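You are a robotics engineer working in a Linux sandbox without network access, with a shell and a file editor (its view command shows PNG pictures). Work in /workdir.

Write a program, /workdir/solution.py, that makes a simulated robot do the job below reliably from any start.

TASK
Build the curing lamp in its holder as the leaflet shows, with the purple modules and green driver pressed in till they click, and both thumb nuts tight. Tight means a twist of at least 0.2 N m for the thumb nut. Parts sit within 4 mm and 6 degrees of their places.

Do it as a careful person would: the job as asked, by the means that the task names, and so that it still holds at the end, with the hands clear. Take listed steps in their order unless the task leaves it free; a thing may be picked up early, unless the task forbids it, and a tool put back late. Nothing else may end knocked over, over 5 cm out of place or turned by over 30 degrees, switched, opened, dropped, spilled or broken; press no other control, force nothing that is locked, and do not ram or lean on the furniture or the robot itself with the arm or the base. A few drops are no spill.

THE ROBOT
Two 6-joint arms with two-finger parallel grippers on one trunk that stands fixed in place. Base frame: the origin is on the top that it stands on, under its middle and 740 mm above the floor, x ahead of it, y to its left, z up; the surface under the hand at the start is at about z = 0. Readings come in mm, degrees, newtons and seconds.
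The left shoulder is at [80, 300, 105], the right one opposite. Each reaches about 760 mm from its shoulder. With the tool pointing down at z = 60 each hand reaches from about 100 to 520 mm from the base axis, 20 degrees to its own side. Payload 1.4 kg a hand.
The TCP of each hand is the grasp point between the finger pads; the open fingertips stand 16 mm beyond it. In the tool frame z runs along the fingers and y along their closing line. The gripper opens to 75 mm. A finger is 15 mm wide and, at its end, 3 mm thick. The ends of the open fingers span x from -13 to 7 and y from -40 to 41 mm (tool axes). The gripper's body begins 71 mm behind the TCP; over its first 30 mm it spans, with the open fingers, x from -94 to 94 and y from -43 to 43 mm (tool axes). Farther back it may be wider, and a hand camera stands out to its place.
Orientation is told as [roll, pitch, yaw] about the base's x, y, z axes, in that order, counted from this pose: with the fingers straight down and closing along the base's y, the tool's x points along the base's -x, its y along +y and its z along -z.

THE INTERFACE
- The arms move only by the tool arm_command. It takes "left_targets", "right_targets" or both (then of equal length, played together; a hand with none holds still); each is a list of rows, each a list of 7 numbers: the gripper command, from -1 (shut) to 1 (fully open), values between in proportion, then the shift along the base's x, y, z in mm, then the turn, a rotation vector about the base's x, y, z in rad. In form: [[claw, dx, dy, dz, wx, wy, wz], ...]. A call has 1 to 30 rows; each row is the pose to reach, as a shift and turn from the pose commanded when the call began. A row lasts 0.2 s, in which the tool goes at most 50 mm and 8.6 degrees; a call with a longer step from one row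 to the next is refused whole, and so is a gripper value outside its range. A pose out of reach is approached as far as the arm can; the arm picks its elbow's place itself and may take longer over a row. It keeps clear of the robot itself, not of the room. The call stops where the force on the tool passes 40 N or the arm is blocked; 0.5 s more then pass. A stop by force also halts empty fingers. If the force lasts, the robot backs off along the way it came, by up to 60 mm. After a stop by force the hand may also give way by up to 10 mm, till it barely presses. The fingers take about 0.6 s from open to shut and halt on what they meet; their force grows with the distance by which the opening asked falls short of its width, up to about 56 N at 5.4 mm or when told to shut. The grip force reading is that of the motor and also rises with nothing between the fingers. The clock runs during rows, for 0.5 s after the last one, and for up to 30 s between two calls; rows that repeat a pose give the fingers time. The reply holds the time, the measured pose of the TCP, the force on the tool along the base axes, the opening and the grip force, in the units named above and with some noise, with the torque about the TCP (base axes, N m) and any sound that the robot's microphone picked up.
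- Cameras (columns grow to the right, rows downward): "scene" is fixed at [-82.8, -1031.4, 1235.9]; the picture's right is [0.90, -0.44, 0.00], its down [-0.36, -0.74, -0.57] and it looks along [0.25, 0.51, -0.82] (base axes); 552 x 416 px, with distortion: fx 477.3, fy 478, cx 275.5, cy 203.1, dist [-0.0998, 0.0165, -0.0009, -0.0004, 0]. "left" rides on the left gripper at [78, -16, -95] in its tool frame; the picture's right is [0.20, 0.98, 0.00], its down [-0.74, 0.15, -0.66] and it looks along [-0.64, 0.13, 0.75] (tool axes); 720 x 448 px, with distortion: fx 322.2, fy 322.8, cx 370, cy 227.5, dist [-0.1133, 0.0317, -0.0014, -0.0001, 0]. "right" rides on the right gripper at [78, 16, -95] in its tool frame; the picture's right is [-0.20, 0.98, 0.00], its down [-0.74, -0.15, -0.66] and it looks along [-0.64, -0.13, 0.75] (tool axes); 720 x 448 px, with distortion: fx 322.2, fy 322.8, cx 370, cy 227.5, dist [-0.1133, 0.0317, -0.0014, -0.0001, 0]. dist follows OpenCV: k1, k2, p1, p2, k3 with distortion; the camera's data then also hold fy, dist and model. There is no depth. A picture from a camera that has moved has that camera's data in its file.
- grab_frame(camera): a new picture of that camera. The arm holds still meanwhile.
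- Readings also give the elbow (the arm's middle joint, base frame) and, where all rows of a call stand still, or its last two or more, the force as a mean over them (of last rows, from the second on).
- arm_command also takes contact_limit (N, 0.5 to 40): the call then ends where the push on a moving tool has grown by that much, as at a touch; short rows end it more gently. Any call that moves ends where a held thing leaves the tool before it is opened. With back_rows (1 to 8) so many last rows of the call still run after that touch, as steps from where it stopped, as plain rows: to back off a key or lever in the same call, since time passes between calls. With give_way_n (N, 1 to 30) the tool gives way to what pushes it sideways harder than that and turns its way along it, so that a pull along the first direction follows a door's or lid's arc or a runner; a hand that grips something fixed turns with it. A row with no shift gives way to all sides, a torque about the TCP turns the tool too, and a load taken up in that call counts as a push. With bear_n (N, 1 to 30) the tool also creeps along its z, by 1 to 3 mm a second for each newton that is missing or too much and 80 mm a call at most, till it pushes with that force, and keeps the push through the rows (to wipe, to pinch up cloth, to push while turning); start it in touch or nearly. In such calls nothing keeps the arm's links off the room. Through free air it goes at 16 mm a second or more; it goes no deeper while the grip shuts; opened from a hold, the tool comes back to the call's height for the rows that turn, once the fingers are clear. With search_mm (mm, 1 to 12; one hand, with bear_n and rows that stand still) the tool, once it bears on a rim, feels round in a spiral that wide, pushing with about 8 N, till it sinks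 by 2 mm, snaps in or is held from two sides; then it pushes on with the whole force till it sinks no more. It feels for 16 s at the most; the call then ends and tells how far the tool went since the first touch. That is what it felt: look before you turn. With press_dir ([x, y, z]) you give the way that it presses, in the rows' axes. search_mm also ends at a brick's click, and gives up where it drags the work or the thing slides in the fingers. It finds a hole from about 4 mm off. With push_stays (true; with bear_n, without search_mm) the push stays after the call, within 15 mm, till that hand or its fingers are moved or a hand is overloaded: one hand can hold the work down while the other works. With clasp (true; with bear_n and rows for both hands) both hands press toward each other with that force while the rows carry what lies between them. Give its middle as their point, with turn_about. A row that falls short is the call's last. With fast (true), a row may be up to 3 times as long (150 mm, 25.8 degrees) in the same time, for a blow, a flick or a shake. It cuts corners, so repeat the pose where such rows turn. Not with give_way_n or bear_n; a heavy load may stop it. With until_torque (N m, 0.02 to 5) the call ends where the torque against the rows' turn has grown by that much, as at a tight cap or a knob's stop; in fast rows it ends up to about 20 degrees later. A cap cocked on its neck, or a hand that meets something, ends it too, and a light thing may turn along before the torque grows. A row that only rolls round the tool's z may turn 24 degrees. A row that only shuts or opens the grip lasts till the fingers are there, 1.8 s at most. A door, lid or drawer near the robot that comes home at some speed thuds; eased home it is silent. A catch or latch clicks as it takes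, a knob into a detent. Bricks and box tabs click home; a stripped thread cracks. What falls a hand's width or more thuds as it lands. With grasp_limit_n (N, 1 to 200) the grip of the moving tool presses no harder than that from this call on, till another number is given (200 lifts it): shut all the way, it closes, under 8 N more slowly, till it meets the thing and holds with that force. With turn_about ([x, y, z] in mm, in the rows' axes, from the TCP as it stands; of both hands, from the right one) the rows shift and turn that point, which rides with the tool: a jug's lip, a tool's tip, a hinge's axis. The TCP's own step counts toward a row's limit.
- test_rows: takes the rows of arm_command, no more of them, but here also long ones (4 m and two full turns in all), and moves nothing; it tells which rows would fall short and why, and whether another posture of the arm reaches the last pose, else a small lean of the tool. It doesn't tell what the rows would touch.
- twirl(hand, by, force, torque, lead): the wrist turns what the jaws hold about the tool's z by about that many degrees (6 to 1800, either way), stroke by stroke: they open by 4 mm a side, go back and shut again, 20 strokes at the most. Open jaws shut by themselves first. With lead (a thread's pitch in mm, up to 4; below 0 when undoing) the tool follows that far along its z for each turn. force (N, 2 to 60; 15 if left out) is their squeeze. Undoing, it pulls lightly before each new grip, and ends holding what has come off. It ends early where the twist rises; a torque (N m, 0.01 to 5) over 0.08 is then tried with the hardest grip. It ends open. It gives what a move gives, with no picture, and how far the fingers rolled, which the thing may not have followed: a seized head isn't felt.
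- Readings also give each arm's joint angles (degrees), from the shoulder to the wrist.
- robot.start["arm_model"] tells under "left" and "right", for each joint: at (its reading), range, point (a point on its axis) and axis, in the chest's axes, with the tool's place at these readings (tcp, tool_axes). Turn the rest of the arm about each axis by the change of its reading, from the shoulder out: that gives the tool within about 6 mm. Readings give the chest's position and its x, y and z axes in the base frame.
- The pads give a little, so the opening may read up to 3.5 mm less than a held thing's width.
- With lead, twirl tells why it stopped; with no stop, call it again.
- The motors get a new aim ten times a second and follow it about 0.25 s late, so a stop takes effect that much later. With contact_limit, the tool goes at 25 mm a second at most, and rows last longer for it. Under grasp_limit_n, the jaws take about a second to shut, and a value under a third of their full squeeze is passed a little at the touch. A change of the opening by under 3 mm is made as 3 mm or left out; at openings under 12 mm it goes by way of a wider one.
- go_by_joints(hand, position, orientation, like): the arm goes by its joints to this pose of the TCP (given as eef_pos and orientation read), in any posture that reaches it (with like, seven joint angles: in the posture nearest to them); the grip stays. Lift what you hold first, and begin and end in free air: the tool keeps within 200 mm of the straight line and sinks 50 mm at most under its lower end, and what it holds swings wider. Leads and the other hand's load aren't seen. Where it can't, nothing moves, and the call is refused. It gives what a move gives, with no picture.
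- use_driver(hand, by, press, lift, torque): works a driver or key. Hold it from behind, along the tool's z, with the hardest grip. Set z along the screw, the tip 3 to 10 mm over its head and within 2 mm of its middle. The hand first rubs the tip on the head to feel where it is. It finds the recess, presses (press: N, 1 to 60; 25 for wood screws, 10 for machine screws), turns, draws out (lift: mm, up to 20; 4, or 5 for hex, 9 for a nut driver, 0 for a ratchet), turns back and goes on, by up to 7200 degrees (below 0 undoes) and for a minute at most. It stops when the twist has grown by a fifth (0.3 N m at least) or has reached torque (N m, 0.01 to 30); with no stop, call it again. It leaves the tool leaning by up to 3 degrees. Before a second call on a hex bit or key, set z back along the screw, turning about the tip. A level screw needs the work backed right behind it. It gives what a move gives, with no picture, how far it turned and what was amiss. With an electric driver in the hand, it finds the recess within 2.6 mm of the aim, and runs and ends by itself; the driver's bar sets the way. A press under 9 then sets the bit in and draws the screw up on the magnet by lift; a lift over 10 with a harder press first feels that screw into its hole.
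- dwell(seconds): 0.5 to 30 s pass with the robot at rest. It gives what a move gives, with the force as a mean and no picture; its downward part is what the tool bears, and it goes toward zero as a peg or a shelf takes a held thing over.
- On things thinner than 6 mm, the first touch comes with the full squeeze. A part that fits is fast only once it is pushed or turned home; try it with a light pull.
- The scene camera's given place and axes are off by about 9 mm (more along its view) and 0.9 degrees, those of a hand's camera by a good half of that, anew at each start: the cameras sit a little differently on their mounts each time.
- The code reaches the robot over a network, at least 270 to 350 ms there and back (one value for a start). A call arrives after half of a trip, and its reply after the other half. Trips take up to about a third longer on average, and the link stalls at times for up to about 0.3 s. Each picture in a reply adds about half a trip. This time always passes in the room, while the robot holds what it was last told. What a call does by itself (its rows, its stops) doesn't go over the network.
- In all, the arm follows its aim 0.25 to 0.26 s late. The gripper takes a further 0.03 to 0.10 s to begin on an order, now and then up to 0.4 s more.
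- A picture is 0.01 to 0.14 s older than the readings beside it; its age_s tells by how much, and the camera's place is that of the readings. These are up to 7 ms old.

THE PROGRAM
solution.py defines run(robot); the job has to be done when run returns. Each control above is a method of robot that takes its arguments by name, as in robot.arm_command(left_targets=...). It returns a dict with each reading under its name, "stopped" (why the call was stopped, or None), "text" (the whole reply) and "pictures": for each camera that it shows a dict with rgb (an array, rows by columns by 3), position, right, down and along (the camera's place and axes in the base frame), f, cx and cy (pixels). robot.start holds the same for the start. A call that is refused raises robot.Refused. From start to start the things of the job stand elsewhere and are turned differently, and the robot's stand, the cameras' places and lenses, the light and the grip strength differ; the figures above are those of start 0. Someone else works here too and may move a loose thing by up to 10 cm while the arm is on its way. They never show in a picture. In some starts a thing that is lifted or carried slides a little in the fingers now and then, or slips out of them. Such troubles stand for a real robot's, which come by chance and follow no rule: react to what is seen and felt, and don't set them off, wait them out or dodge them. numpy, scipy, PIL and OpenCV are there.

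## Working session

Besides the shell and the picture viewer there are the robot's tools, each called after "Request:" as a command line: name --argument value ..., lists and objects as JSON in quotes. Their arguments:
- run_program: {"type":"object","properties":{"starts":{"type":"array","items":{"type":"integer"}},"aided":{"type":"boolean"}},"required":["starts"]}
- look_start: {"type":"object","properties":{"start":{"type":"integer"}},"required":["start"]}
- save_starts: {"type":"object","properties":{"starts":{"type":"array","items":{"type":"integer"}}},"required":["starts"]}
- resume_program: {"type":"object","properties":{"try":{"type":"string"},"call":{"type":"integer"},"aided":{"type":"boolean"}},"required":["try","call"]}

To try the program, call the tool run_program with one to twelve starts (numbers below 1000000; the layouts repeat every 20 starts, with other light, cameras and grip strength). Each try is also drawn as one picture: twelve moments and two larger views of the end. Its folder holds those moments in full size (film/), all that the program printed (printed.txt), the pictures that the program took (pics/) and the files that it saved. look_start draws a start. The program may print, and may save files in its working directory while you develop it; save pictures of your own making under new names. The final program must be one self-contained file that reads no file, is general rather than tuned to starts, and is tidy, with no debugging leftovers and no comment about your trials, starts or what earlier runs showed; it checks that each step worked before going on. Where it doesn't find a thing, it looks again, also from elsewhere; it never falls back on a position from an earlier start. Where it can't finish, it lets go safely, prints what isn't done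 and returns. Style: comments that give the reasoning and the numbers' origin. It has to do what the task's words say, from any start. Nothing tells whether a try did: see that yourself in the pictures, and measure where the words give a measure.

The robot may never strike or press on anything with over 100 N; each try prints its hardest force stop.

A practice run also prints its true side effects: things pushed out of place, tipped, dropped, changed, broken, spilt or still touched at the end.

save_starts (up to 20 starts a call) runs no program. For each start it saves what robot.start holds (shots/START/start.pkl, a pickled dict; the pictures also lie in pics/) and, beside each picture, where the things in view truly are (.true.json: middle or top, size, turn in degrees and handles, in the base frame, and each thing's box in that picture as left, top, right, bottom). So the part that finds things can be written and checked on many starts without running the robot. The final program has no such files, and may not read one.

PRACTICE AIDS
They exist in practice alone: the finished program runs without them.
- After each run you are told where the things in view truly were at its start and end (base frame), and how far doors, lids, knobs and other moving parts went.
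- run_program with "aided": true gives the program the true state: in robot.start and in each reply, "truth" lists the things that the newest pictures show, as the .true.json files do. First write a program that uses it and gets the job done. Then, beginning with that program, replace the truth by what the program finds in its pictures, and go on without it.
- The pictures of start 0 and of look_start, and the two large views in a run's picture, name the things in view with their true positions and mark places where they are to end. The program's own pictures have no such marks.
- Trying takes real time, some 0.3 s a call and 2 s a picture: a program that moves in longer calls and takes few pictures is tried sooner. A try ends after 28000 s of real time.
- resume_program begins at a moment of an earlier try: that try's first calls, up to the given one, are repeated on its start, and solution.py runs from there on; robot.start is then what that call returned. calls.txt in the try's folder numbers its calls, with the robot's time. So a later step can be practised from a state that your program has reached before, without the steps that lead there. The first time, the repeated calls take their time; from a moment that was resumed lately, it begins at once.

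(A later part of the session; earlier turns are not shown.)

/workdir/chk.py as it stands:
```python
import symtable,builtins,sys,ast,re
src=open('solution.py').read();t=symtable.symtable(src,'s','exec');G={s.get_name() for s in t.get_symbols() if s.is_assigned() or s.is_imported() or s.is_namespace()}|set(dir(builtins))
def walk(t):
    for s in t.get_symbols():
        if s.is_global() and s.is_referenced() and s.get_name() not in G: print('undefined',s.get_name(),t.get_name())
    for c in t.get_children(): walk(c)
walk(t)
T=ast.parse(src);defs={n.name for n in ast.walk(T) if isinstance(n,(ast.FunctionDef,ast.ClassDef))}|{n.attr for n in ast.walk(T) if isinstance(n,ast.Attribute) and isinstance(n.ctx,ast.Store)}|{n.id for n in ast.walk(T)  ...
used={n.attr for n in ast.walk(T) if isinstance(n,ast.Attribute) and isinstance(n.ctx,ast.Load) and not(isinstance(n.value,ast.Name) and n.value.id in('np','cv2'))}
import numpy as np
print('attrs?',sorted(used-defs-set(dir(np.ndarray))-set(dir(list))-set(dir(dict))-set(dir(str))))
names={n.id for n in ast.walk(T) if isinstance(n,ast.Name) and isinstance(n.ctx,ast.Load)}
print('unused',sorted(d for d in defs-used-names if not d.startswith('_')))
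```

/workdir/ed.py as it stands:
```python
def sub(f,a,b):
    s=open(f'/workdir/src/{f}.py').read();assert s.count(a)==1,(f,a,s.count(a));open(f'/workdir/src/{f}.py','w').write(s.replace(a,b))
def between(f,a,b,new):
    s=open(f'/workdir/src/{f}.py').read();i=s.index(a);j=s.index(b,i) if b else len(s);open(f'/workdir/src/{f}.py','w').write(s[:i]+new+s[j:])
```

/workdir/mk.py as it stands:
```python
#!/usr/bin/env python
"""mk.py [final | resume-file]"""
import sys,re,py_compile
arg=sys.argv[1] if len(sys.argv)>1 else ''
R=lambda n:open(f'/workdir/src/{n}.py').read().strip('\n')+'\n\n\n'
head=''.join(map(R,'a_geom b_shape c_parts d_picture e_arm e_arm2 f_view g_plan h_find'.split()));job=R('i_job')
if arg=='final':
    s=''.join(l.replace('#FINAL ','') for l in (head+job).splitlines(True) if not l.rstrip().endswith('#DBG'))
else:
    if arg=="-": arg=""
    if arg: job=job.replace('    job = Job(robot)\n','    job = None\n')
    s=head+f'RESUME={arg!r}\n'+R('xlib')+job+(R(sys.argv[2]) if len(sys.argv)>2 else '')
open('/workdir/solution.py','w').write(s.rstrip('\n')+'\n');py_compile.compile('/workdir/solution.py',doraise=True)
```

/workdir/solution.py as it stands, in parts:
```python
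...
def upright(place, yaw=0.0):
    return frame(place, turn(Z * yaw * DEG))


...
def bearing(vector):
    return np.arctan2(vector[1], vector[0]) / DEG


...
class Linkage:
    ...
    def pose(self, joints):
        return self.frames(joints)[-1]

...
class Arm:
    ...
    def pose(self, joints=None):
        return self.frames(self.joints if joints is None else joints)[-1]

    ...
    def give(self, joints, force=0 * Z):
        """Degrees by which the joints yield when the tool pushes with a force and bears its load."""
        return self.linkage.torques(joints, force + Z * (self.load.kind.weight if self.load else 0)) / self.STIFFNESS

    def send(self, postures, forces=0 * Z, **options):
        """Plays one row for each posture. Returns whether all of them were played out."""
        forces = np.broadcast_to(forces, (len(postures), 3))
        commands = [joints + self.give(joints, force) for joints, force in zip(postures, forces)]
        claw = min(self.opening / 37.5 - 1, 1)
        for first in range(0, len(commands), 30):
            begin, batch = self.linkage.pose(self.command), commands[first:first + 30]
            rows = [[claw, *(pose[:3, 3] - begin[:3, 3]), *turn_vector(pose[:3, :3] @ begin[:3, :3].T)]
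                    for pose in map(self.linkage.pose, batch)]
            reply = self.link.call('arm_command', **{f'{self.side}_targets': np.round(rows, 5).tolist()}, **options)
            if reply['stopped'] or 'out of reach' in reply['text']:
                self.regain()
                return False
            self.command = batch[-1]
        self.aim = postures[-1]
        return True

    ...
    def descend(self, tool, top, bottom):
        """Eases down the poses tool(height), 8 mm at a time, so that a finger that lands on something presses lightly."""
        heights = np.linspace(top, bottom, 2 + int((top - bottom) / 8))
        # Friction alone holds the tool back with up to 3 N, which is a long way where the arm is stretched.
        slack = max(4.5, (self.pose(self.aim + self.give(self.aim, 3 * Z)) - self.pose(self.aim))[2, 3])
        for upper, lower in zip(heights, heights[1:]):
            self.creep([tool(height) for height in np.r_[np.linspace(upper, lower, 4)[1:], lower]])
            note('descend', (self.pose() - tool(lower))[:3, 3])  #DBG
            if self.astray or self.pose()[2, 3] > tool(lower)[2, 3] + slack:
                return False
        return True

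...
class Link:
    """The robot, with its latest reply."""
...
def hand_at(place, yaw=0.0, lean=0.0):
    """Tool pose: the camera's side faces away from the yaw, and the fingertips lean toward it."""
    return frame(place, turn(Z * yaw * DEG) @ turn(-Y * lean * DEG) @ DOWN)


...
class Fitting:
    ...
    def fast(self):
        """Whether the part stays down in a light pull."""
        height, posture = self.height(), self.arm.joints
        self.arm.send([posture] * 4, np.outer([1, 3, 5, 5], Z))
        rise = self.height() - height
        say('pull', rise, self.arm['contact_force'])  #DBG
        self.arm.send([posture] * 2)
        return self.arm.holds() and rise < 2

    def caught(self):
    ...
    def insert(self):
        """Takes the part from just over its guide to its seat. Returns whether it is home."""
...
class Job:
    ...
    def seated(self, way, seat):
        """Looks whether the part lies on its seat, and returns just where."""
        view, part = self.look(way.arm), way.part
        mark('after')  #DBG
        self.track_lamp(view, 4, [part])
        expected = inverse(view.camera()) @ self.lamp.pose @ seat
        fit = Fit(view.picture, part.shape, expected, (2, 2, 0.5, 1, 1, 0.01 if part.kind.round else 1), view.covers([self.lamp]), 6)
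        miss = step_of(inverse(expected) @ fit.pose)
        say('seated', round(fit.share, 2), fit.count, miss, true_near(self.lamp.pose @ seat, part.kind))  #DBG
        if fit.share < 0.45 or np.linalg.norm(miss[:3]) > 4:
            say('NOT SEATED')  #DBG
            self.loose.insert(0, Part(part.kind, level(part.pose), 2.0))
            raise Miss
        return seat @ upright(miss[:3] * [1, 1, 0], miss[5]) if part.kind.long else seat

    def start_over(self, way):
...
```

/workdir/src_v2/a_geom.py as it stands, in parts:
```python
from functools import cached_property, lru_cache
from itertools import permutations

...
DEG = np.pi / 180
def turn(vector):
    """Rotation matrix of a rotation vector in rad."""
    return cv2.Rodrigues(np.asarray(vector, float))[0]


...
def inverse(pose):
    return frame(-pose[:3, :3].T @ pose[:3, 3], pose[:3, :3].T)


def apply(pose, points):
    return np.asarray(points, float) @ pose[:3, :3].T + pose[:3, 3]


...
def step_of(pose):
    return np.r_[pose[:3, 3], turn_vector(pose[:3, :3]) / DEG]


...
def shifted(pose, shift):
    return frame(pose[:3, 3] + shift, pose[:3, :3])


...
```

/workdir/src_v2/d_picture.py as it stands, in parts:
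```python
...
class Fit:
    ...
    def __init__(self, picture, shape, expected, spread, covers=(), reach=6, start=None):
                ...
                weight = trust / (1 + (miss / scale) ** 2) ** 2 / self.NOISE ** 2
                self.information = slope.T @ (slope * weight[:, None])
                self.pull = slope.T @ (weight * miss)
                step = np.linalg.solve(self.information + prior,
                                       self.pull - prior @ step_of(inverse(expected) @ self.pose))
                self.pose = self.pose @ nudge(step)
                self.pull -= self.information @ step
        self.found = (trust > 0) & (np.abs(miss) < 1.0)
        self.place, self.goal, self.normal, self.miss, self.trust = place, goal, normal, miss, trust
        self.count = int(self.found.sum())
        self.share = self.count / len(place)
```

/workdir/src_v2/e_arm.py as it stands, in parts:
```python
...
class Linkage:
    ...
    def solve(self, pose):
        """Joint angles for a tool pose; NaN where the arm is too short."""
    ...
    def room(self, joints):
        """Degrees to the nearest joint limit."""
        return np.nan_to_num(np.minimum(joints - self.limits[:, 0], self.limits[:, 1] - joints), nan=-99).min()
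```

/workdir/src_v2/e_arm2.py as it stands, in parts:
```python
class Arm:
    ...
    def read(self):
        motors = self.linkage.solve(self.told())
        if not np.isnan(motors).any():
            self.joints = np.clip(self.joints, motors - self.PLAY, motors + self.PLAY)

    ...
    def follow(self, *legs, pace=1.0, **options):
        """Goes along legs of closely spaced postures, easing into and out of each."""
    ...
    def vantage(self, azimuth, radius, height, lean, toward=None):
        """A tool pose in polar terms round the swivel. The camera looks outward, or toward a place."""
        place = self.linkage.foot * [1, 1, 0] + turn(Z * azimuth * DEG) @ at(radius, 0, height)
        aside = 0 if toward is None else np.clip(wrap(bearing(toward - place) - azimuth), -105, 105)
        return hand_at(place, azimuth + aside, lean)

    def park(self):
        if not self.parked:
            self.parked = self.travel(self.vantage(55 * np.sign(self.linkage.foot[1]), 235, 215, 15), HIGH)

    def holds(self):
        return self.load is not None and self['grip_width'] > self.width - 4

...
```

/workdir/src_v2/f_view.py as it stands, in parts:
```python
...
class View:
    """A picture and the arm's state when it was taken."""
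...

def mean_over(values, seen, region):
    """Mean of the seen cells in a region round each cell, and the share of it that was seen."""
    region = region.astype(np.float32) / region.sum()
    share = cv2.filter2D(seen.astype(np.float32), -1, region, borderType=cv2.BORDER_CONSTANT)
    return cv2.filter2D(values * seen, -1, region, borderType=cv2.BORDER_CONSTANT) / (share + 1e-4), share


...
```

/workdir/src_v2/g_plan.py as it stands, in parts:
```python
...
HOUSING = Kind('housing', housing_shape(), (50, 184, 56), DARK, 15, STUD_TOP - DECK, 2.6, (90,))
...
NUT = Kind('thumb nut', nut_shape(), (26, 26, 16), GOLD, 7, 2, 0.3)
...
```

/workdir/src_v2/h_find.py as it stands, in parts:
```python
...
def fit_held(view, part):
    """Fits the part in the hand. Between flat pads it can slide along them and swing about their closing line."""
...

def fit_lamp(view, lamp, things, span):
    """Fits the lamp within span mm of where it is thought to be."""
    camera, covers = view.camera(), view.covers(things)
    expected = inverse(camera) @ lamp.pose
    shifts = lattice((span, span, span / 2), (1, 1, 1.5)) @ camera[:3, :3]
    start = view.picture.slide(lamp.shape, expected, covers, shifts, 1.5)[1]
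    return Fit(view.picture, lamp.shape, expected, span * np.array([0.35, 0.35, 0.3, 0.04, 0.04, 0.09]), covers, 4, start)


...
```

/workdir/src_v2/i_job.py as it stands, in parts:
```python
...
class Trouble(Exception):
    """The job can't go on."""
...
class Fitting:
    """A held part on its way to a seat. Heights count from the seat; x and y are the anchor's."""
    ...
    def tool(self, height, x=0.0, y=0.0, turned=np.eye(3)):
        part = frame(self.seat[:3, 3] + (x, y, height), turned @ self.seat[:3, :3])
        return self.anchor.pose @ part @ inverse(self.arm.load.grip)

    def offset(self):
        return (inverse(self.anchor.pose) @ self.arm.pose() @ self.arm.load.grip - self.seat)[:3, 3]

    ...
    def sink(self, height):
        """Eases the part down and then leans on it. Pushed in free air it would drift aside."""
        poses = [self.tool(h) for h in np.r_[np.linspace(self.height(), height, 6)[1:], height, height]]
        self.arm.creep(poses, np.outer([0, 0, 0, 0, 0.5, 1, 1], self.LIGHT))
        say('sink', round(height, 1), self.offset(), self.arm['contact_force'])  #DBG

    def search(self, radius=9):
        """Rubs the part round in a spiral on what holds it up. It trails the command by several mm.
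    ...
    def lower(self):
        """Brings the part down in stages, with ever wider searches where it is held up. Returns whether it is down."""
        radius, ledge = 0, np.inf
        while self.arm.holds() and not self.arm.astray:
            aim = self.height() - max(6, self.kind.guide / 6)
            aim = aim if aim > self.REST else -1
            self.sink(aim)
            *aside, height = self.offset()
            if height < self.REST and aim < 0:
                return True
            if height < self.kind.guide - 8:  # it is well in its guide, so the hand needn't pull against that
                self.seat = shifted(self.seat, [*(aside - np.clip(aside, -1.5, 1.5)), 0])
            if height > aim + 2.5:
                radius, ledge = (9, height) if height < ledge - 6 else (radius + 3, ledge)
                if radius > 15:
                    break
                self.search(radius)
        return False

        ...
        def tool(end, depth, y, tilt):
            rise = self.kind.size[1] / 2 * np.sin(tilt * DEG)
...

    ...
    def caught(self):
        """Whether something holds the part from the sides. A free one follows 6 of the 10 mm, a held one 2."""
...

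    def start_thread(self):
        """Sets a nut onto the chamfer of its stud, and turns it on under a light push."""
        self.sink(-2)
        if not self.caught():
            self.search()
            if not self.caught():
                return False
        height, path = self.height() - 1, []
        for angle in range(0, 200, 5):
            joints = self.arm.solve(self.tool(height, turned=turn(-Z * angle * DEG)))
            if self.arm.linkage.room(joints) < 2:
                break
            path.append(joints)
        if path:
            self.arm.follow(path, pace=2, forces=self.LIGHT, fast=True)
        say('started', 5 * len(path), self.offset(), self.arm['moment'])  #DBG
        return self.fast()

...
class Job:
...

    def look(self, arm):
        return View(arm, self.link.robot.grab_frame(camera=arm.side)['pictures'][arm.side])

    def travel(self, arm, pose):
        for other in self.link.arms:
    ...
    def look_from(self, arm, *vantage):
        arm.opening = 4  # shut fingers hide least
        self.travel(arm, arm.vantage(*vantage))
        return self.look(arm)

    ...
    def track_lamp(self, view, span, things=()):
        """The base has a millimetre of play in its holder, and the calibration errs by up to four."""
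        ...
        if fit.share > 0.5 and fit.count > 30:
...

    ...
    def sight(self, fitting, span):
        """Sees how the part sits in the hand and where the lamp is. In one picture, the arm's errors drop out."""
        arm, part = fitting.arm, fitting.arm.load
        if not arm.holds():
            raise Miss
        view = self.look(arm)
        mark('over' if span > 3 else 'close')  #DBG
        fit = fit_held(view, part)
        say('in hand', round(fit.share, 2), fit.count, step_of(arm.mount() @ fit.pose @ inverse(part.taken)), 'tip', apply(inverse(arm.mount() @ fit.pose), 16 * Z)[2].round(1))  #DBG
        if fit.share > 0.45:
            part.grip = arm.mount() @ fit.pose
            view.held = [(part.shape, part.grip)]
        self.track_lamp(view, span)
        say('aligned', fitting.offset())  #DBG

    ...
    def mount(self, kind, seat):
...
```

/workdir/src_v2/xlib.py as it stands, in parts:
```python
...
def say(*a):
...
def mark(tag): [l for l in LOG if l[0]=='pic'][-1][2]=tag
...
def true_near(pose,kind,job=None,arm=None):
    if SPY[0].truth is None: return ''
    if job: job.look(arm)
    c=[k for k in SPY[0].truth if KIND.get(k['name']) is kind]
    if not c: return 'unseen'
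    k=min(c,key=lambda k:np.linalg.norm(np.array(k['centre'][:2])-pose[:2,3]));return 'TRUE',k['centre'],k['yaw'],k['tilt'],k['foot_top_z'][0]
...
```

```bash
cd /workdir; python - <<'E'
from ed import *
sub('a_geom',"from itertools import permutations","from itertools import permutations, takewhile")
sub('d_picture',"""        self.place, self.goal, self.normal, self.miss, self.trust = place, goal, normal, miss, trust
""","""        self.place, self.normal = place, normal
""")
sub('e_arm2',"self.vantage(55 * np.sign","self.vantage(85 * np.sign")
sub('f_view',"""def mean_over(""",'''def look(arm):
    return View(arm, arm.link.robot.grab_frame(camera=arm.side)['pictures'][arm.side])


def mean_over(''')
sub('h_find',"""def fit_lamp(""",'''def look_at_load(arm):
    """Sees how the part sits in the hand by now. Returns the view."""
    view, part = look(arm), arm.load
    fit = fit_held(view, part)
    say('in hand', round(fit.share, 2), fit.count, step_of(arm.mount() @ fit.pose @ inverse(part.taken)), 'tip', apply(inverse(arm.mount() @ fit.pose), 16 * Z)[2].round(1))  #DBG
    if fit.share > 0.45:
        part.grip = arm.mount() @ fit.pose
        view.held = [(part.shape, part.grip)]
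    return view


def fit_lamp(''')
sub('i_job',"""    def look(self, arm):
        return View(arm, self.link.robot.grab_frame(camera=arm.side)['pictures'][arm.side])

""","")
s=open('src/i_job.py').read().replace('self.look(','look(');open('src/i_job.py','w').write(s)
between('i_job',"        arm, part = fitting.arm, fitting.arm.load\n        if not arm.holds():","        say('aligned'","""        if not fitting.arm.holds():
            raise Miss
        self.track_lamp(look_at_load(fitting.arm), span)
        mark('over' if span > 3 else 'close')  #DBG
""")
sub('i_job',"""            *aside, height = self.offset()
            if height < self.REST and aim < 0:
""","""            if self.kind.long and not radius and aim + 2.5 < self.height() < 12 and self.arm.holds():
                look_at_load(self.arm)  # it may be down already, if it has slid in the fingers on the long way
                aim = min(aim, -1) if self.height() < self.REST else aim
            *aside, height = self.offset()
            if height < self.REST and aim < 0:
""")
between('i_job',"    def start_thread(self):","        say('started'",'''    def sweep(self, height, angles):
        """Postures that turn the part by these angles in turn, as far as the joints have room."""
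        postures = (self.arm.solve(self.tool(height, turned=turn(Z * angle * DEG))) for angle in angles)
        return list(takewhile(lambda joints: self.arm.linkage.room(joints) > 2, postures))

    def start_thread(self):
        """Sets a nut onto the chamfer of its stud, and turns it on under a light push."""
        self.sink(-2)
        if not self.caught():
            self.search()
            if not self.caught():
                return False
        # Far out the wrist can turn only a little, so there it begins with a turn back.
        height = self.height() - 1
        on = self.sweep(height, range(0, -200, -5))
        back = self.sweep(height, range(0, 120 - 5 * len(on), 5))
        for path in (back, back[::-1] + on):
            if path:
                self.arm.follow(path, pace=2, forces=self.LIGHT, fast=True)
''')
sub('xlib',"job.look(arm)","look(arm)")
E
grep -n "\.look(" src/x*.py; sed -n 48,75p src/i_job.py
```

```text
src/x2.py:5:        def tr(tag): s.look(a,tag);print('   TRUE',s.true(NUT))
src/x3.py:24:            a.travel(hand_at(foot+180*u+190*Z,az*sg,10));v=s.look(a,'survey');f=find_lamp(v)
src/x3.py:29:            a.travel(hand_at(t,az+np.clip(wrap(np.arctan2(*(p-t)[1::-1])/DEG-az),-105,105),lean));v=s.look(a,'cal')
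src/x3.py:66:        a.opening=w.grasp.opening;a.travel(G(kind.size[2]-kind.tip+35)@frame(X_*kind.size[1]/4));s.refit(s.look(a,'hover'),p)
src/x3.py:67:        a.follow(a.line(G(kind.size[2]-kind.tip+12)),[a.nearest(G(10))]);a.creep([G(h) for h in(7,4,4)]);s.refit(s.look(a,'near'),p,3);a.creep([G(h) for h in(2,0,0)])
src/x3.py:73:        a.travel(s.T(a,kind.guide+8));s.inhand(s.look(a,'over'),p)
src/x3.py:96:        a.go(shifted(a.pose(),(p.kind.size[2]+20)*Z));s.refit(s.look(a,'after'),p,3,'after');print('  in lamp',step_of(inverse(s.base.pose)@p.pose)[[0,1,2,5]],s.true(p.kind))
src/x9.py:5:        job.notice(job.look([a for a in job.arms if not a.parked][0]))
        say('SEARCH', radius, self.offset())  #DBG

    def lower(self):
        """Brings the part down in stages, with ever wider searches where it is held up. Returns whether it is down."""
        radius, ledge = 0, np.inf
        while self.arm.holds() and not self.arm.astray:
            aim = self.height() - max(6, self.kind.guide / 6)
            aim = aim if aim > self.REST else -1
            self.sink(aim)
            if self.kind.long and not radius and aim + 2.5 < self.height() < 12 and self.arm.holds():
                look_at_load(self.arm)  # it may be down already, if it has slid in the fingers on the long way
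                aim = min(aim, -1) if self.height() < self.REST else aim
            *aside, height = self.offset()
            if height < self.REST and aim < 0:
                return True
            if height < self.kind.guide - 8:  # it is well in its guide, so the hand needn't pull against that
                self.seat = shifted(self.seat, [*(aside - np.clip(aside, -1.5, 1.5)), 0])
            if height > aim + 2.5:
                radius, ledge = (9, height) if height < ledge - 6 else (radius + 3, ledge)
                if radius > 15:
                    break
                self.search(radius)
        return False

    def hook(self):
        """The lens has about a millimetre of room at each end. So one end goes in first and slides up to its wall."""
        def tool(end, depth, y, tilt):
            rise = self.kind.size[1] / 2 * np.sin(tilt * DEG)
```

```bash
cd /workdir; python - <<'E'
from ed import *
between('i_job',"            if self.kind.long and not radius and aim","            *aside, height","")
sub('i_job',"""            if height > aim + 2.5:
""","""            if height > aim + 2.5:
                if self.kind.long and height < min(12, ledge - 6):
                    look_at_load(self.arm)  # it may be down already, having slid in the fingers on the way
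                    if self.height() < self.REST:
                        return True
""")
sub('i_job',"say('started', 5 * len(path),","say('started', 5 * len(on), 5 * len(back),")
E
sed -i 's/job\.look(/look(/' src/x9.py; cat src/x10.py src/x9.py; ./mk.py /workdir/runs/036_start98/s389.pkl; python chk.py
```

```text
_sight=Job.sight;DONE=set()
def sight(self,fitting,span):
    _sight(self,fitting,span);n=len(STEPS)-len(self.steps);arm=fitting.arm
    if n not in DONE and ((span>3 and n in (0,3,4)) or (span<=3 and n in (1,5,7,8,9))):
        DONE.add(n);say('DROP',fitting.offset());arm.grip(arm.width+8);arm.go(shifted(arm.pose(),0*Z));say('RIGHT after',true_near(arm.pose(),fitting.kind,self,arm));arm.width=99;raise Miss
Job.sight=sight
def run(robot):
    robot=Spy(robot);job=restore(None,robot);n=9 if 's209' in RESUME else 7
    kind,y,z=STEPS[n];job.upset=kind;job.loose=[p for p in job.loose if p.kind is not kind]
    try:
        job.notice(look([a for a in job.arms if not a.parked][0]))
        if n==7: job.mount(kind,frame((0,y,z)))
        else:
          for _ in range(4):
            way=job.plan(kind,job.lamp.pose@frame((0,y,z)));say('==',way.cost,way.part.pose)
            try: job.pick(way);job.align(Fitting(way.arm,job.lamp,inverse(job.lamp.pose)@way.goal));say('RECOVERED',true_near(way.arm.pose(),kind));break
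            except Miss: job.start_over(way)
    except Trouble as t: say('TROUBLE',t)
    finally: finish(job)
attrs? ['Pickler', 'Unpickler', '__module__', '__name__', 'as_euler', 'as_matrix', 'as_rotvec', 'equations', 'from_euler', 'from_matrix', 'grab_frame', 'inv', 'matrix_rank', 'neighbors', 'norm', 'process_time', 'simplices', 'time']
unused ['Job', 'OUT', 'persistent_id', 'persistent_load', 'run']
```

Request:
resume_program --try "036_start98" --call 389 --aided true

```text
start 98: the program ran to its end; ended at 1111 s after 77 calls; force stops 0; side effects: none; picture: runs/037_start98/film.png
truly, at the start (base frame, mm): reflector middle [300.0, 447.0, 18.0], turned -100.0 degrees; reflector middle [288.0, 378.0, 18.0], turned -100.0 degrees; reflector middle [276.0, 309.0, 18.0], turned -100.0 degrees; lamp housing middle [361.0, 366.0, 32.0], turned -100.0 degrees; rod lens middle [318.0, -268.0, 22.0], turned 11.0 degrees; glare hood middle [387.0, -255.0, 16.0], turned -79.0 degrees; light module middle [234.0, 458.0, 11.0], turned -100.0 degrees; light module middle [222.0, 389.0, 11.0], turned -100.0 degrees; light module middle [210.0, 320.0, 11.0], turned -100.0 degrees; thumb nut middle [250.0, -286.0, 12.0], turned -79.0 degrees; thumb nut middle [263.0, -355.0, 12.0], turned -79.0 degrees; driver block middle [240.0, -206.0, 22.0], turned -79.0 degrees; lens cradle middle [318.0, -268.0, 12.0], turned -79.0 degrees; kitting tray middle [323.0, -267.0, 7.0], turned -79.0 degrees; kitting tray middle [296.0, 377.0, 7.0], turned -100.0 degrees; finned lamp base middle [310.0, 50.0, 60.0], turned -90.0 degrees
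truly, at the end (base frame, mm): lamp housing middle [312.0, 76.0, 74.0], turned 90.0 degrees; rod lens middle [311.0, 77.0, 92.0], turned 0.0 degrees; glare hood middle [311.0, 77.0, 95.0], turned -90.0 degrees; thumb nut middle [311.0, 154.0, 115.0], turned 150.0 degrees; thumb nut middle [311.0, -2.0, 115.0], turned -150.0 degrees; driver block middle [311.0, -49.0, 64.0], turned 90.0 degrees; kitting tray middle [296.0, 377.0, 7.0], turned -100.0 degrees; lens cradle middle [317.0, -268.0, 12.0], turned -79.0 degrees; kitting tray middle [323.0, -267.0, 7.0], turned -79.0 degrees
left 0 call 465 t 1106.9 cpu 4
```

```bash
cd /workdir; cat runs/037_start98/say.txt | cut -c1-120 | head -40;  ./mk.py /workdir/runs/036_start93/s208.pkl
```

```text
== thumb nut right lean 24 cost 21.2 [ 246.8 -288.4    4.2] known 3 call 389 t 0 cpu 1
refit 20 0.9 54 0.83 [ 0.6 -0.3  0.7 -0.  -0.1  0. ] 4.9
refit 6 0.87 52 0.8 [-0.8  0.4  0.8  0.1 -0.  -0. ] 5.7
refit 3 0.83 50 0.73 [-0.3  0.   0.3  0.  -0.  -0. ] 6.1
at grasp [-0.3  0.6 -0.8 -0.   0.2 -0.3]
grip 25.0 55.0
in hand 0.76 29 [-0.1  0.   0.1 -0.   0.1  0. ] tip 8.9
lamp 0.69 143 [ 1.8  2.9  1.6 -0.2 -0.1  0.8]
aligned [ 0.9 -4.5 19.1]
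in hand 0.84 32 [-0.2  0.   0.2 -0.   0.2  0. ] tip 8.9
lamp 0.65 122 [ 0.5  1.5  1.3  0.  -0.  -0.1]
aligned [ 0.3 -2.5  3.8]
UNSETTLED [ 0.7 -0.9 -0.9] 0.5
sink -2 [-0.5 -1.2 -1.8] [1.  1.  3.1]
caught 2.0 [-0.4 -1.4 -1.6]
started 20 20 [ 0.5 -1.8 -1.9] [-0.1  0.   0.1]
pull 1.99 [-1.4 -3.3 -6.9]
stroke left 0 245 call 419 t 995.7 cpu 4
lamp 0.75 355 [-3.4 -0.3 -2.8  0.1 -0.1 -0.5]
turned True 245 0.09 [ 1.2 -0.6  0.4] 25.2
turned True 245 0.1 [ 2.7 -3.5  1.7] 25.0
turned True 245 0.12 [ 3.1 -1.9  2.4] 24.8
turned True 245 0.07 [ 0.3 -1.1 -0.6] 24.8
turned True 245 0.09 [ 1.9 -2.9  0.5] 24.8
turned True 245 0.1 [ 2.4 -2.7  2.2] 24.8
turned True 245 0.08 [-1.7  0.4 -0.1] 24.8
!! 454 stopped in row 11 (left hand): the torque grew by the amount asked; the commanded pose is now the measured one
turned False 190 0.07 [ 1.2 -1.6  0.8] 24.8
tight 0.03 0.12 [-1.6  0.5 -0.3] -107.1
tight 0.22 0.31 [-1.7 -0.6  0. ] -103.5
tight 0.32 0.41 [-1.5 -2.2 -0.3] -98.7
tight 0.42 0.51 [-3.1 -0.8 -0.6] -93.8
```

Request:
resume_program --try "036_start93" --call 208 --aided true

```text
start 93: the program ran to its end; ended at 1110 s after 254 calls; force stops 0; side effects: none; picture: runs/038_start93/film.png
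truly, at the start (base frame, mm): reflector middle [306.0, 169.0, 18.0], turned -101.0 degrees; reflector middle [294.0, 100.0, 18.0], turned -101.0 degrees; reflector middle [281.0, 31.0, 18.0], turned -101.0 degrees; lamp housing middle [366.0, 86.0, 32.0], turned -101.0 degrees; rod lens middle [192.0, -613.0, 22.0], turned -18.0 degrees; glare hood middle [259.0, -635.0, 16.0], turned -108.0 degrees; light module middle [241.0, 181.0, 11.0], turned -101.0 degrees; light module middle [228.0, 112.0, 11.0], turned -101.0 degrees; light module middle [215.0, 43.0, 11.0], turned -101.0 degrees; thumb nut middle [123.0, -597.0, 12.0], turned -108.0 degrees; thumb nut middle [102.0, -663.0, 12.0], turned -108.0 degrees; driver block middle [153.0, -522.0, 22.0], turned -108.0 degrees; finned lamp base middle [260.0, -250.0, 60.0], turned -90.0 degrees; leaflet middle [591.0, -268.0, 133.0], turned -85.0 degrees; kitting tray middle [301.0, 98.0, 7.0], turned -101.0 degrees; lens cradle middle [192.0, -613.0, 12.0], turned -108.0 degrees
truly, at the end (base frame, mm): lamp housing middle [261.0, -226.0, 74.0], turned -90.0 degrees; rod lens middle [261.0, -227.0, 92.0], turned 0.0 degrees; glare hood middle [261.0, -226.0, 95.0], turned 90.0 degrees; thumb nut middle [260.0, -147.0, 115.0], turned -77.0 degrees; thumb nut middle [261.0, -303.0, 115.0], turned -108.0 degrees; driver block middle [261.0, -350.0, 64.0], turned 90.0 degrees; lens cradle middle [192.0, -613.0, 12.0], turned -108.0 degrees; kitting tray middle [196.0, -615.0, 7.0], turned -108.0 degrees; finned lamp base middle [260.0, -250.0, 60.0], turned -90.0 degrees
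left 0 call 460 t 1100.8 cpu 34
```

```bash
cd /workdir; grep -A22 "^== housing" runs/038_start93/say.txt | cut -c1-120; python - <<'E'
from ed import *
sub('e_arm2',"""    def send(self, postures""",'''    def spring(self, force):
        """How far the command must lie above the tool for it to pull up with so many newtons."""
        return (self.pose(self.aim + self.give(self.aim, force * Z)) - self.pose(self.aim))[2, 3]

    def send(self, postures''')
sub('e_arm2',"max(4.5, (self.pose(self.aim + self.give(self.aim, 3 * Z)) - self.pose(self.aim))[2, 3])","max(4.5, self.spring(3))")
sub('i_job','''"""Whether the part stays down in a light pull."""''','''"""Whether the part stays down in a light pull. A loose one comes up over half the way, in spite of friction."""''')
sub('i_job',"rise < 2\n","rise < max(2, self.arm.spring(5) / 3)\n")
sub('i_job',"say('pull', rise,","say('pull', rise, self.arm.spring(5),")
E
./mk.py; python - <<'E'
import sys,pickle,numpy as np
sys.path.insert(0,'.')
import solution as S
class R: start=pickle.load(open('shots/0/start.pkl','rb'))
L=S.Link(R());a=L.arms[0]
for x,y,lean in((310,-353,0),(310,-197,0),(260,-303,0),(310,3,6),(310,103,12),(310,153,24)):
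    p=S.hand_at((x,y,134),S.bearing(np.array([x-80,y+300])),lean);a.aim=a.solve(p);print(x,y,a.aim,a.spring(5))
E
```

```text
== housing right lean 12 cost 10.8 [358.2  86.4   6.1] known 8 call 208 t 0 cpu 1
refit 20 0.87 255 0.8 [ 0.1  1.7  0.9  0.6 -0.2  0. ] 7.0
refit 6 0.87 202 0.7 [ 0.1  1.6  0.9  0.4 -0.1  0.1] 7.9
refit 3 0.84 207 0.71 [-0.1 -2.3 -0.3  0.7 -0.2 -0.1] 7.5
UNSETTLED [-0.  -0.2 -2.5] 1.2
at grasp [ 0.7  0.   2.5 -0.2  0.1 -0. ]
grip 49.7 49.7
in hand 0.85 191 [-0.2 -0.1  0.2  0.  -0.5 -0.1] tip 13.6
lamp 0.88 69 [ 0.4 -0.5  0.8  0.1 -0.  -0.1]
aligned [ 88.5 -57.8  81.4]
in hand 0.89 199 [-0.3 -0.1  0.2  0.  -0.5 -0.1] tip 13.5
lamp 0.91 30 [ 0.2  0.   0.   0.   0.  -0. ]
aligned [ 0.5 -0.1 70.9]
sink 59.7 [-0.7 -0.7 56.7] [-0.6  0.2  0. ]
sink 45.5 [ 0.3  0.1 45.2] [-0.3  1.   1. ]
sink 34.0 [-0.4  0.5 34. ] [ 0.1 -0.3  0.5]
sink 22.8 [-0.6  0.4 22.6] [-0.5 -0.2  0.6]
sink 11.4 [-0.9  0.2  9.4] [-0.9 -0.4 -0.5]
sink -1 [-0.5  0.3  1.6] [ 0.6 -1.3  3.9]
lamp 0.86 18 [ 0.6  0.3 -0.  -0.   0.  -0. ]
seated 0.93 129 [ 0.1  0.5  0.4  0.2 -0.2 -0.1] ('TRUE', [259.0, -225.0, 74.0], -90.0, 0, 46.0)
SURVEY rod lens call 243 t 597.8 cpu 10
== rod lens right lean 0 cost 12.7 [ 183.9 -618.4    9. ] known 8 call 247 t 610.0 cpu 17
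310 -353 [-12.1   5.9  96.3  77.8  90.    0.8] 7.120039126046066
310 -197 [22.6  9.2 92.6 78.2 90.  -1.5] 7.564614027676555
260 -303 [ -0.9  -6.2 108.4  77.8  90.    0.1] 5.69174737501308
310 3 [50.6 33.2 58.8 82.  89.8 -2.2] 12.085752456115529
310 103 [nan nan nan nan nan nan] nan
310 153 [61.  53.8 24.  78.2 89.2 -1.9] 22.67307212897856
```

```bash
cd /workdir; cat > src/x11.py <<'E'
_lower=Fitting.lower
def lower(self):
    if self.kind.long: say('FAKE SLIDE');self.arm.load.grip=shifted(self.arm.load.grip,-(6 if self.kind is HOUSING else 4)*Z)
    return _lower(self)
Fitting.lower=lower
_tighten=Job.mount
def mount(self,kind,seat):
    if kind is NUT: raise Trouble('test ends')
    return _tighten(self,kind,seat)
Job.mount=mount
E
./mk.py /workdir/runs/036_start95/s204.pkl x11
```

```text
(no output)
```

Request:
resume_program --try "036_start95" --call 204 --aided true

```text
start 95: the program ran to its end; ended at 768 s after 100 calls; force stops 0; side effects: none; picture: runs/039_start95/film.png
truly, at the start (base frame, mm): reflector middle [236.0, 122.0, 18.0], turned -104.0 degrees; reflector middle [219.0, 54.0, 18.0], turned -104.0 degrees; reflector middle [202.0, -13.0, 18.0], turned -104.0 degrees; lamp housing middle [291.0, 37.0, 32.0], turned -104.0 degrees; rod lens middle [313.0, -638.0, 22.0], turned -7.0 degrees; glare hood middle [383.0, -647.0, 16.0], turned -97.0 degrees; light module middle [171.0, 139.0, 11.0], turned -104.0 degrees; light module middle [154.0, 71.0, 11.0], turned -104.0 degrees; light module middle [137.0, 3.0, 11.0], turned -104.0 degrees; thumb nut middle [234.0, -704.0, 12.0], turned -97.0 degrees; driver block middle [258.0, -556.0, 22.0], turned -97.0 degrees; finned lamp base middle [310.0, -300.0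, 60.0], turned -90.0 degrees; leaflet middle [601.0, -212.0, 133.0], turned -98.0 degrees; kitting tray middle [227.0, 53.0, 7.0], turned -104.0 degrees; lens cradle middle [313.0, -638.0, 12.0], turned -97.0 degrees; kitting tray middle [318.0, -639.0, 7.0], turned -97.0 degrees
truly, at the end (base frame, mm): lamp housing middle [309.0, -274.0, 74.0], turned -90.0 degrees; rod lens middle [309.0, -275.0, 92.0], turned 180.0 degrees; glare hood middle [309.0, -275.0, 95.0], turned 89.0 degrees; thumb nut middle [243.0, -635.0, 12.0], turned -97.0 degrees; thumb nut middle [234.0, -704.0, 12.0], turned -97.0 degrees; driver block middle [309.0, -399.0, 64.0], turned -90.0 degrees; lens cradle middle [313.0, -638.0, 12.0], turned -97.0 degrees; kitting tray middle [318.0, -639.0, 7.0], turned -97.0 degrees; finned lamp base middle [309.0, -299.0, 60.0], turned -90.0 degrees
Not done, as test ends: thumb nut, thumb nut
left 2 call 303 t 760.8 cpu 25
```

```bash
cd /workdir; grep -v "^refit\|^lamp" runs/039_start95/say.txt | cut -c1-130
```

```text
== housing right lean 0 cost 10.1 [294.2  44.6   6. ] known 5 call 204 t 0 cpu 1
at grasp [ 0.1  1.3  0.6 -0.1  0.2 -0.1]
grip 49.7 57.6
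in hand 0.85 160 [ 0.2  0.3 -0.5  0.3 -0.4  0.1] tip 13.8
aligned [ 87.6 -57.6  87.9]
in hand 0.8 153 [-0.3  0.   0.1 -0.1 -0.5 -0. ] tip 14.3
aligned [-1.5  0.4 69.7]
UNSETTLED [-0.5  0.5 -0.8] 0.5
FAKE SLIDE
sink 64.3 [-0.3 -0.8 67.5] [1.  1.3 4.9]
SEARCH 9 [-1.8  0.8 61.1]
sink 49.8 [-1.4  0.5 46.7] [ 2.4  0.  -1.5]
sink 35.4 [-1.3  0.6 30.6] [-0.6 -0.3 -1. ]
sink 19.4 [-1.5  1.1 14.5] [-0.7 -0.9 -1.3]
sink 3.2 [-1.2  0.6 11.5] [0.2 0.4 9.2]
in hand 0.55 109 [-0.6 -0.   4.9 -0.  -0.6 -0. ] tip 19.2
seated 0.97 166 [-2.4  0.7  0.3  0.   0.1  0.1] ('TRUE', [308.0, -274.0, 74.0], -90.0, 0, 46.0)
== rod lens right lean 0 cost 13.2 [ 334.3 -635.    12.3] known 4 call 242 t 613.1 cpu 13
at grasp [ 0.2  0.3  1.  -0.1 -0.  -0. ]
grip 19.1 58.1
in hand 0.82 88 [ 0.1  0.  -0.   0.   0.3 -0. ] tip 3.7
aligned [ 89.4 -62.5  34.9]
in hand 0.87 94 [ 1.   0.2 -0.6  0.   0.4 -0. ] tip 3.1
aligned [-0.9 -1.4 23.1]
hook in -1 [-0.2  3.8 18.7]
hook at wall [-0.3 -2.  18.4] [2.3 1.7 0.7]
hook level [-0.2 -3.3 12.8] [-0.3  0.5  0.3]
FAKE SLIDE
sink 10.8 [-1.4 -0.1  7.1] [-0.7 -0.1  1. ]
sink -1 [-1.2 -1.6  5.7] [0.9 0.3 8.9]
in hand 0.81 87 [-0.3  0.  -0.3  0.   0.6  0.1] tip 3.4
seated 0.79 108 [-2.3 -0.7  0.  -0.  -0.1 -0.4] ('TRUE', [309.0, -276.0, 92.0], 180.0, 90, 82.0)
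== hood right lean 12 cost 14.0 [ 406.3 -639.5    5.8] known 3 call 273 t 685.5 cpu 20
at grasp [ 0.3  1.3  0.1 -0.2 -0.3 -0.3]
grip 49.5 58.0
in hand 0.89 217 [ 2.4  0.   5.8  0.2 -2.3  0.1] tip 14.5
aligned [ 90.4 -61.7  28.3]
in hand 0.89 214 [ 2.4  0.   5.8 -0.  -2.3  0.1] tip 14.5
aligned [-1.  -1.3 21.1]
FAKE SLIDE
sink 20.2 [-0.5  0.9 17.3] [ 0.2 -0.4 -0.4]
sink 11.3 [-0.8  0.7 14.1] [ 2.7 -0.8  6.7]
SEARCH 9 [-2.5  2.3  9.1]
sink 3.1 [-1.3  1.3  4. ] [ 0.8 -0.8  2.8]
sink -1 [-1.1  1.3  3.9] [ 1.1 -1.4  6.6]
in hand 0.79 190 [ 2.4 -0.   5.9  0.1 -2.3  0.1] tip 14.6
seated 0.86 222 [-2.4  2.6  0.2  0.2 -0.1 -0.4] ('TRUE', [309.0, -275.0, 95.0], 89.0, 0, 83.0)
```

```bash
cd /workdir; python - <<'E'
import glob,re,numpy as np
rows={}
for d in sorted(glob.glob('runs/028_*')+glob.glob('runs/029_*')+glob.glob('runs/030_*')+glob.glob('runs/036_*')):
    cur=None;prev=''
    for l in open(d+'/say.txt'):
        if l.startswith('=='): cur=l.split()[1]
        if l.startswith('seated') and cur in('housing','rod','hood'):
            v=[float(x) for x in re.search(r'\[(.*?)\]',l).group(1).split()]
            rows.setdefault(cur,[]).append(v+[float(prev.split()[1]),float(prev.split()[2])])
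        prev=l
np.set_printoptions(precision=2,suppress=True,linewidth=200)
for k,v in rows.items():
    v=np.array(v);print(k,len(v),'mean',v.mean(0),'sd',v.std(0),'max',np.abs(v).max(0))
    print(np.sort(v[:,0]));print(np.sort(v[:,1]))
print(np.sort(np.array(rows['housing'])[:,7]))
E
grep -B1 "^seated" runs/039_start95/say.txt | cut -c1-100
```

```text
housing 48 mean [-0.48  0.53  0.17 -0.    0.09  0.01  0.88 37.92] sd [ 0.64  0.6   0.19  0.12  0.18  0.13  0.09 31.81] max [  1.7   1.8   0.5   0.3   0.6   0.4   1.  123. ]
[-1.7 -1.6 -1.6 -1.5 -1.5 -1.5 -1.2 -1.1 -1.1 -1.1 -1.  -1.  -0.9 -0.9 -0.9 -0.8 -0.7 -0.7 -0.6 -0.6 -0.5 -0.5 -0.5 -0.4 -0.4 -0.4 -0.3 -0.3 -0.3 -0.3 -0.3 -0.3 -0.2 -0.1 -0.1 -0.1  0.   0.1  0.1
  0.1  0.2  0.2  0.3  0.4  0.5  0.6  0.6  0.9]
[-1.1 -0.8 -0.6 -0.6 -0.3 -0.2 -0.1 -0.1 -0.   0.1  0.1  0.1  0.1  0.2  0.2  0.3  0.4  0.4  0.5  0.5  0.5  0.6  0.6  0.6  0.6  0.6  0.7  0.8  0.8  0.9  0.9  0.9  0.9  0.9  0.9  1.   1.   1.   1.
  1.   1.1  1.1  1.2  1.2  1.3  1.3  1.3  1.8]
rod 48 mean [ -0.52  -0.4    0.09   0.    -0.02  -0.12   0.86 120.15] sd [ 0.68  0.64  0.08  0.21  0.04  0.18  0.06 17.94] max [  2.3    1.7    0.3    0.4    0.1    0.5    0.95 177.  ]
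[-2.3 -2.1 -1.7 -1.6 -1.3 -1.3 -1.3 -1.3 -1.2 -1.1 -1.1 -1.  -1.  -0.8 -0.8 -0.8 -0.8 -0.8 -0.7 -0.6 -0.6 -0.5 -0.4 -0.4 -0.4 -0.4 -0.4 -0.3 -0.3 -0.3 -0.2 -0.2 -0.1 -0.1 -0.  -0.   0.1  0.1  0.2
  0.2  0.2  0.2  0.3  0.3  0.4  0.4  0.5  0.5]
[-1.7 -1.4 -1.4 -1.2 -1.1 -1.1 -1.1 -1.  -1.  -0.9 -0.9 -0.9 -0.8 -0.8 -0.8 -0.8 -0.8 -0.8 -0.7 -0.7 -0.6 -0.6 -0.5 -0.4 -0.4 -0.3 -0.3 -0.3 -0.3 -0.3 -0.2 -0.2 -0.2 -0.1 -0.1 -0.1  0.   0.   0.1
  0.2  0.2  0.4  0.4  0.6  0.8  0.8  0.8  1.2]
hood 48 mean [-0.42  0.57 -0.34 -0.25  0.28 -0.04  0.94 93.67] sd [ 0.51  0.67  0.31  0.43  0.28  0.27  0.03 26.31] max [  1.5   1.9   0.8   1.4   0.9   0.7   1.  130. ]
[-1.5 -1.5 -1.3 -1.3 -1.2 -0.9 -0.9 -0.9 -0.9 -0.8 -0.7 -0.7 -0.7 -0.7 -0.7 -0.7 -0.6 -0.6 -0.6 -0.5 -0.5 -0.5 -0.5 -0.4 -0.3 -0.3 -0.3 -0.3 -0.3 -0.3 -0.3 -0.3 -0.3 -0.2 -0.1 -0.1 -0.1 -0.1 -0.1
 -0.   0.1  0.2  0.4  0.4  0.4  0.4  0.4  0.7]
[-0.9 -0.5 -0.5 -0.5 -0.4 -0.4 -0.3 -0.3 -0.3 -0.2 -0.1  0.1  0.1  0.1  0.3  0.3  0.3  0.4  0.5  0.5  0.6  0.6  0.6  0.6  0.6  0.6  0.7  0.7  0.7  0.8  0.8  0.9  0.9  1.   1.   1.1  1.2  1.2  1.2
  1.2  1.4  1.4  1.4  1.4  1.5  1.6  1.6  1.9]
[ 11.  13.  14.  15.  16.  16.  17.  17.  18.  18.  19.  19.  21.  21.  22.  22.  22.  23.  23.  23.  24.  24.  24.  24.  24.  25.  25.  26.  26.  27.  27.  27.  27.  28.  28.  29.  31.  52.  55.
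  69.  77.  77.  91. 110. 113. 117. 120. 123.]
lamp 0.83 24 [-1.5  0.3 -0.1 -0.  -0.   0.1]
seated 0.97 166 [-2.4  0.7  0.3  0.   0.1  0.1] ('TRUE', [308.0, -274.0, 74.0], -90.0, 0, 46.0)
--
lamp 0.82 105 [-0.  -0.6  1.   0.   0.   0.1]
seated 0.79 108 [-2.3 -0.7  0.  -0.  -0.1 -0.4] ('TRUE', [309.0, -276.0, 92.0], 180.0, 90, 82.0)
--
lamp 0.82 66 [-0.6 -0.5 -0.6 -0.  -0.   0.1]
seated 0.86 222 [-2.4  2.6  0.2  0.2 -0.1 -0.4] ('TRUE', [309.0, -275.0, 95.0], 89.0, 0, 83.0)
```

```bash
cd /workdir; python - <<'E'
from ed import *
sub('i_job',"""        return seat @ upright(miss[:3] * [1, 1, 0], miss[5]) if part.kind.long else seat
""","""        # A long part has a millimetre of play; what goes beyond that is an error of the view.
        return seat @ upright(np.clip(miss[:3], -1, 1) * [1, 1, 0], miss[5]) if part.kind.long else seat
""")
E
cp solution.py /tmp/sol_dbg.py; ./mk.py final; python chk.py; wc solution.py; awk 'length>120{print FILENAME":"FNR": "length": "$0}' solution.py; python -m pyflakes solution.py 2>&1 | head; python -m pycodestyle --max-line-length=120 solution.py 2>&1 | head -40
```

```text
attrs? ['Refused', 'as_euler', 'as_matrix', 'as_rotvec', 'equations', 'from_euler', 'from_matrix', 'grab_frame', 'inv', 'matrix_rank', 'neighbors', 'norm', 'simplices']
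unused ['run']
 1870 11435 90660 solution.py
solution.py:641: 122:         return self.STRAIGHT + np.array([swivel, lift, elbow, pitch - lift - elbow, np.arcsin(np.clip(rest[1, 2], -1, 1)),
solution.py:792: 126:         heights = (heights - np.linalg.norm(places[:, None, :2] - places[:, :2], axis=-1)).max(axis=1)  # slopes of 45 degrees
solution.py:793: 123:         up, down = ([shifted(poses[i], rise * Z) for rise in np.arange(0, heights[i] - places[i, 2], 10)] for i in (0, -1))
solution.py:834: 122:         """Eases down the poses tool(height), 8 mm at a time, so that a finger that lands on something presses lightly."""
solution.py:930: 121:             hidden |= shape.blocks(back[:3, 3], apply(back, 300 * rays.reshape(-1, 3)), margin=1.5).reshape(hidden.shape)
solution.py:1216: 124:     offsets = np.stack(np.meshgrid(*[View.PITCH * np.arange(-cells, cells + 1)] * 2), axis=-1) @ turn(Z * yaw * DEG)[:2, :2]
solution.py:1229: 137:     return np.minimum(2 * np.abs(tone[..., 2] - tone[..., 0] - 0.15), 0.25) - np.maximum(light, np.median(light[view.clear > 0.5]) - 0.1)
solution.py:1246: 121:         scores.append(((np.minimum(*bands) if kind is LENS else np.mean(bands, axis=0)) - core) * (share > 0.7) * wanted)
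solution.py:1269: 126:         pose = max((view.picture.slide(kind.shape, pose @ upright(0 * Z, yaw), covers, shifts, 1 + fineness) for yaw in yaws),
solution.py:1285: 126:             fit = refine(view.picture, kind, Fit(view.picture, kind.shape, start, spread, covers, 9).pose, spread, covers, 14)
solution.py:1299: 121:     return min((fit.found[sides == side].sum() + credit) / ((sides == side).sum() + max(credit, 1)) for side in range(4))
solution.py:1336: 122:     return Fit(view.picture, lamp.shape, expected, span * np.array([0.35, 0.35, 0.3, 0.04, 0.04, 0.09]), covers, 4, start)
solution.py:1404: 121:         height, radii = self.height() - 1, np.r_[np.linspace(2, radius, 5 * radius), radius * np.linspace(0.75, 0, 4), 0]
solution.py:1571: 125:             view = self.look_from(arm, azimuth, min(radius, 320 / np.cos(azimuth * DEG)), 165, lean, calibration.lamp[:3, 3])
solution.py:1575: 132:                 fit = Fit(view.picture, LAMP, inverse(view.camera()) @ calibration.lamp, (9, 9, 9, 2, 2, 2), view.hand_covers(), 14)
solution.py:1648: 127:             way = min((best_transfer(self.arms, part, goal, self.obstacles(part)) for part in parts), key=lambda way: way.cost)
solution.py:1690: 128:             self.snags += [Thing(SNAG, frame(apply(arm.pose(), (0, side * (grasp.opening / 2 + 1.5), 16)))) for side in (-1, 1)]
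solution.py:1750: 133:         fit = Fit(view.picture, part.shape, expected, (2, 2, 0.5, 1, 1, 0.01 if part.kind.round else 1), view.covers([self.lamp]), 6)
solution.py:1797: 133:         postures = sorted((arm.solve(tool) for tool in tools if effort(arm, tool, 36, 8, []) < np.inf), key=lambda joints: joints[5])
solution.py:1805: 128:                          key=lambda choice: len(self.stroke(choice[0], self.lamp.pose @ end, choice[1])) - 1.5 * choice[1].lean)
python3.13: No module named pyflakes
python3.13: No module named pycodestyle
```

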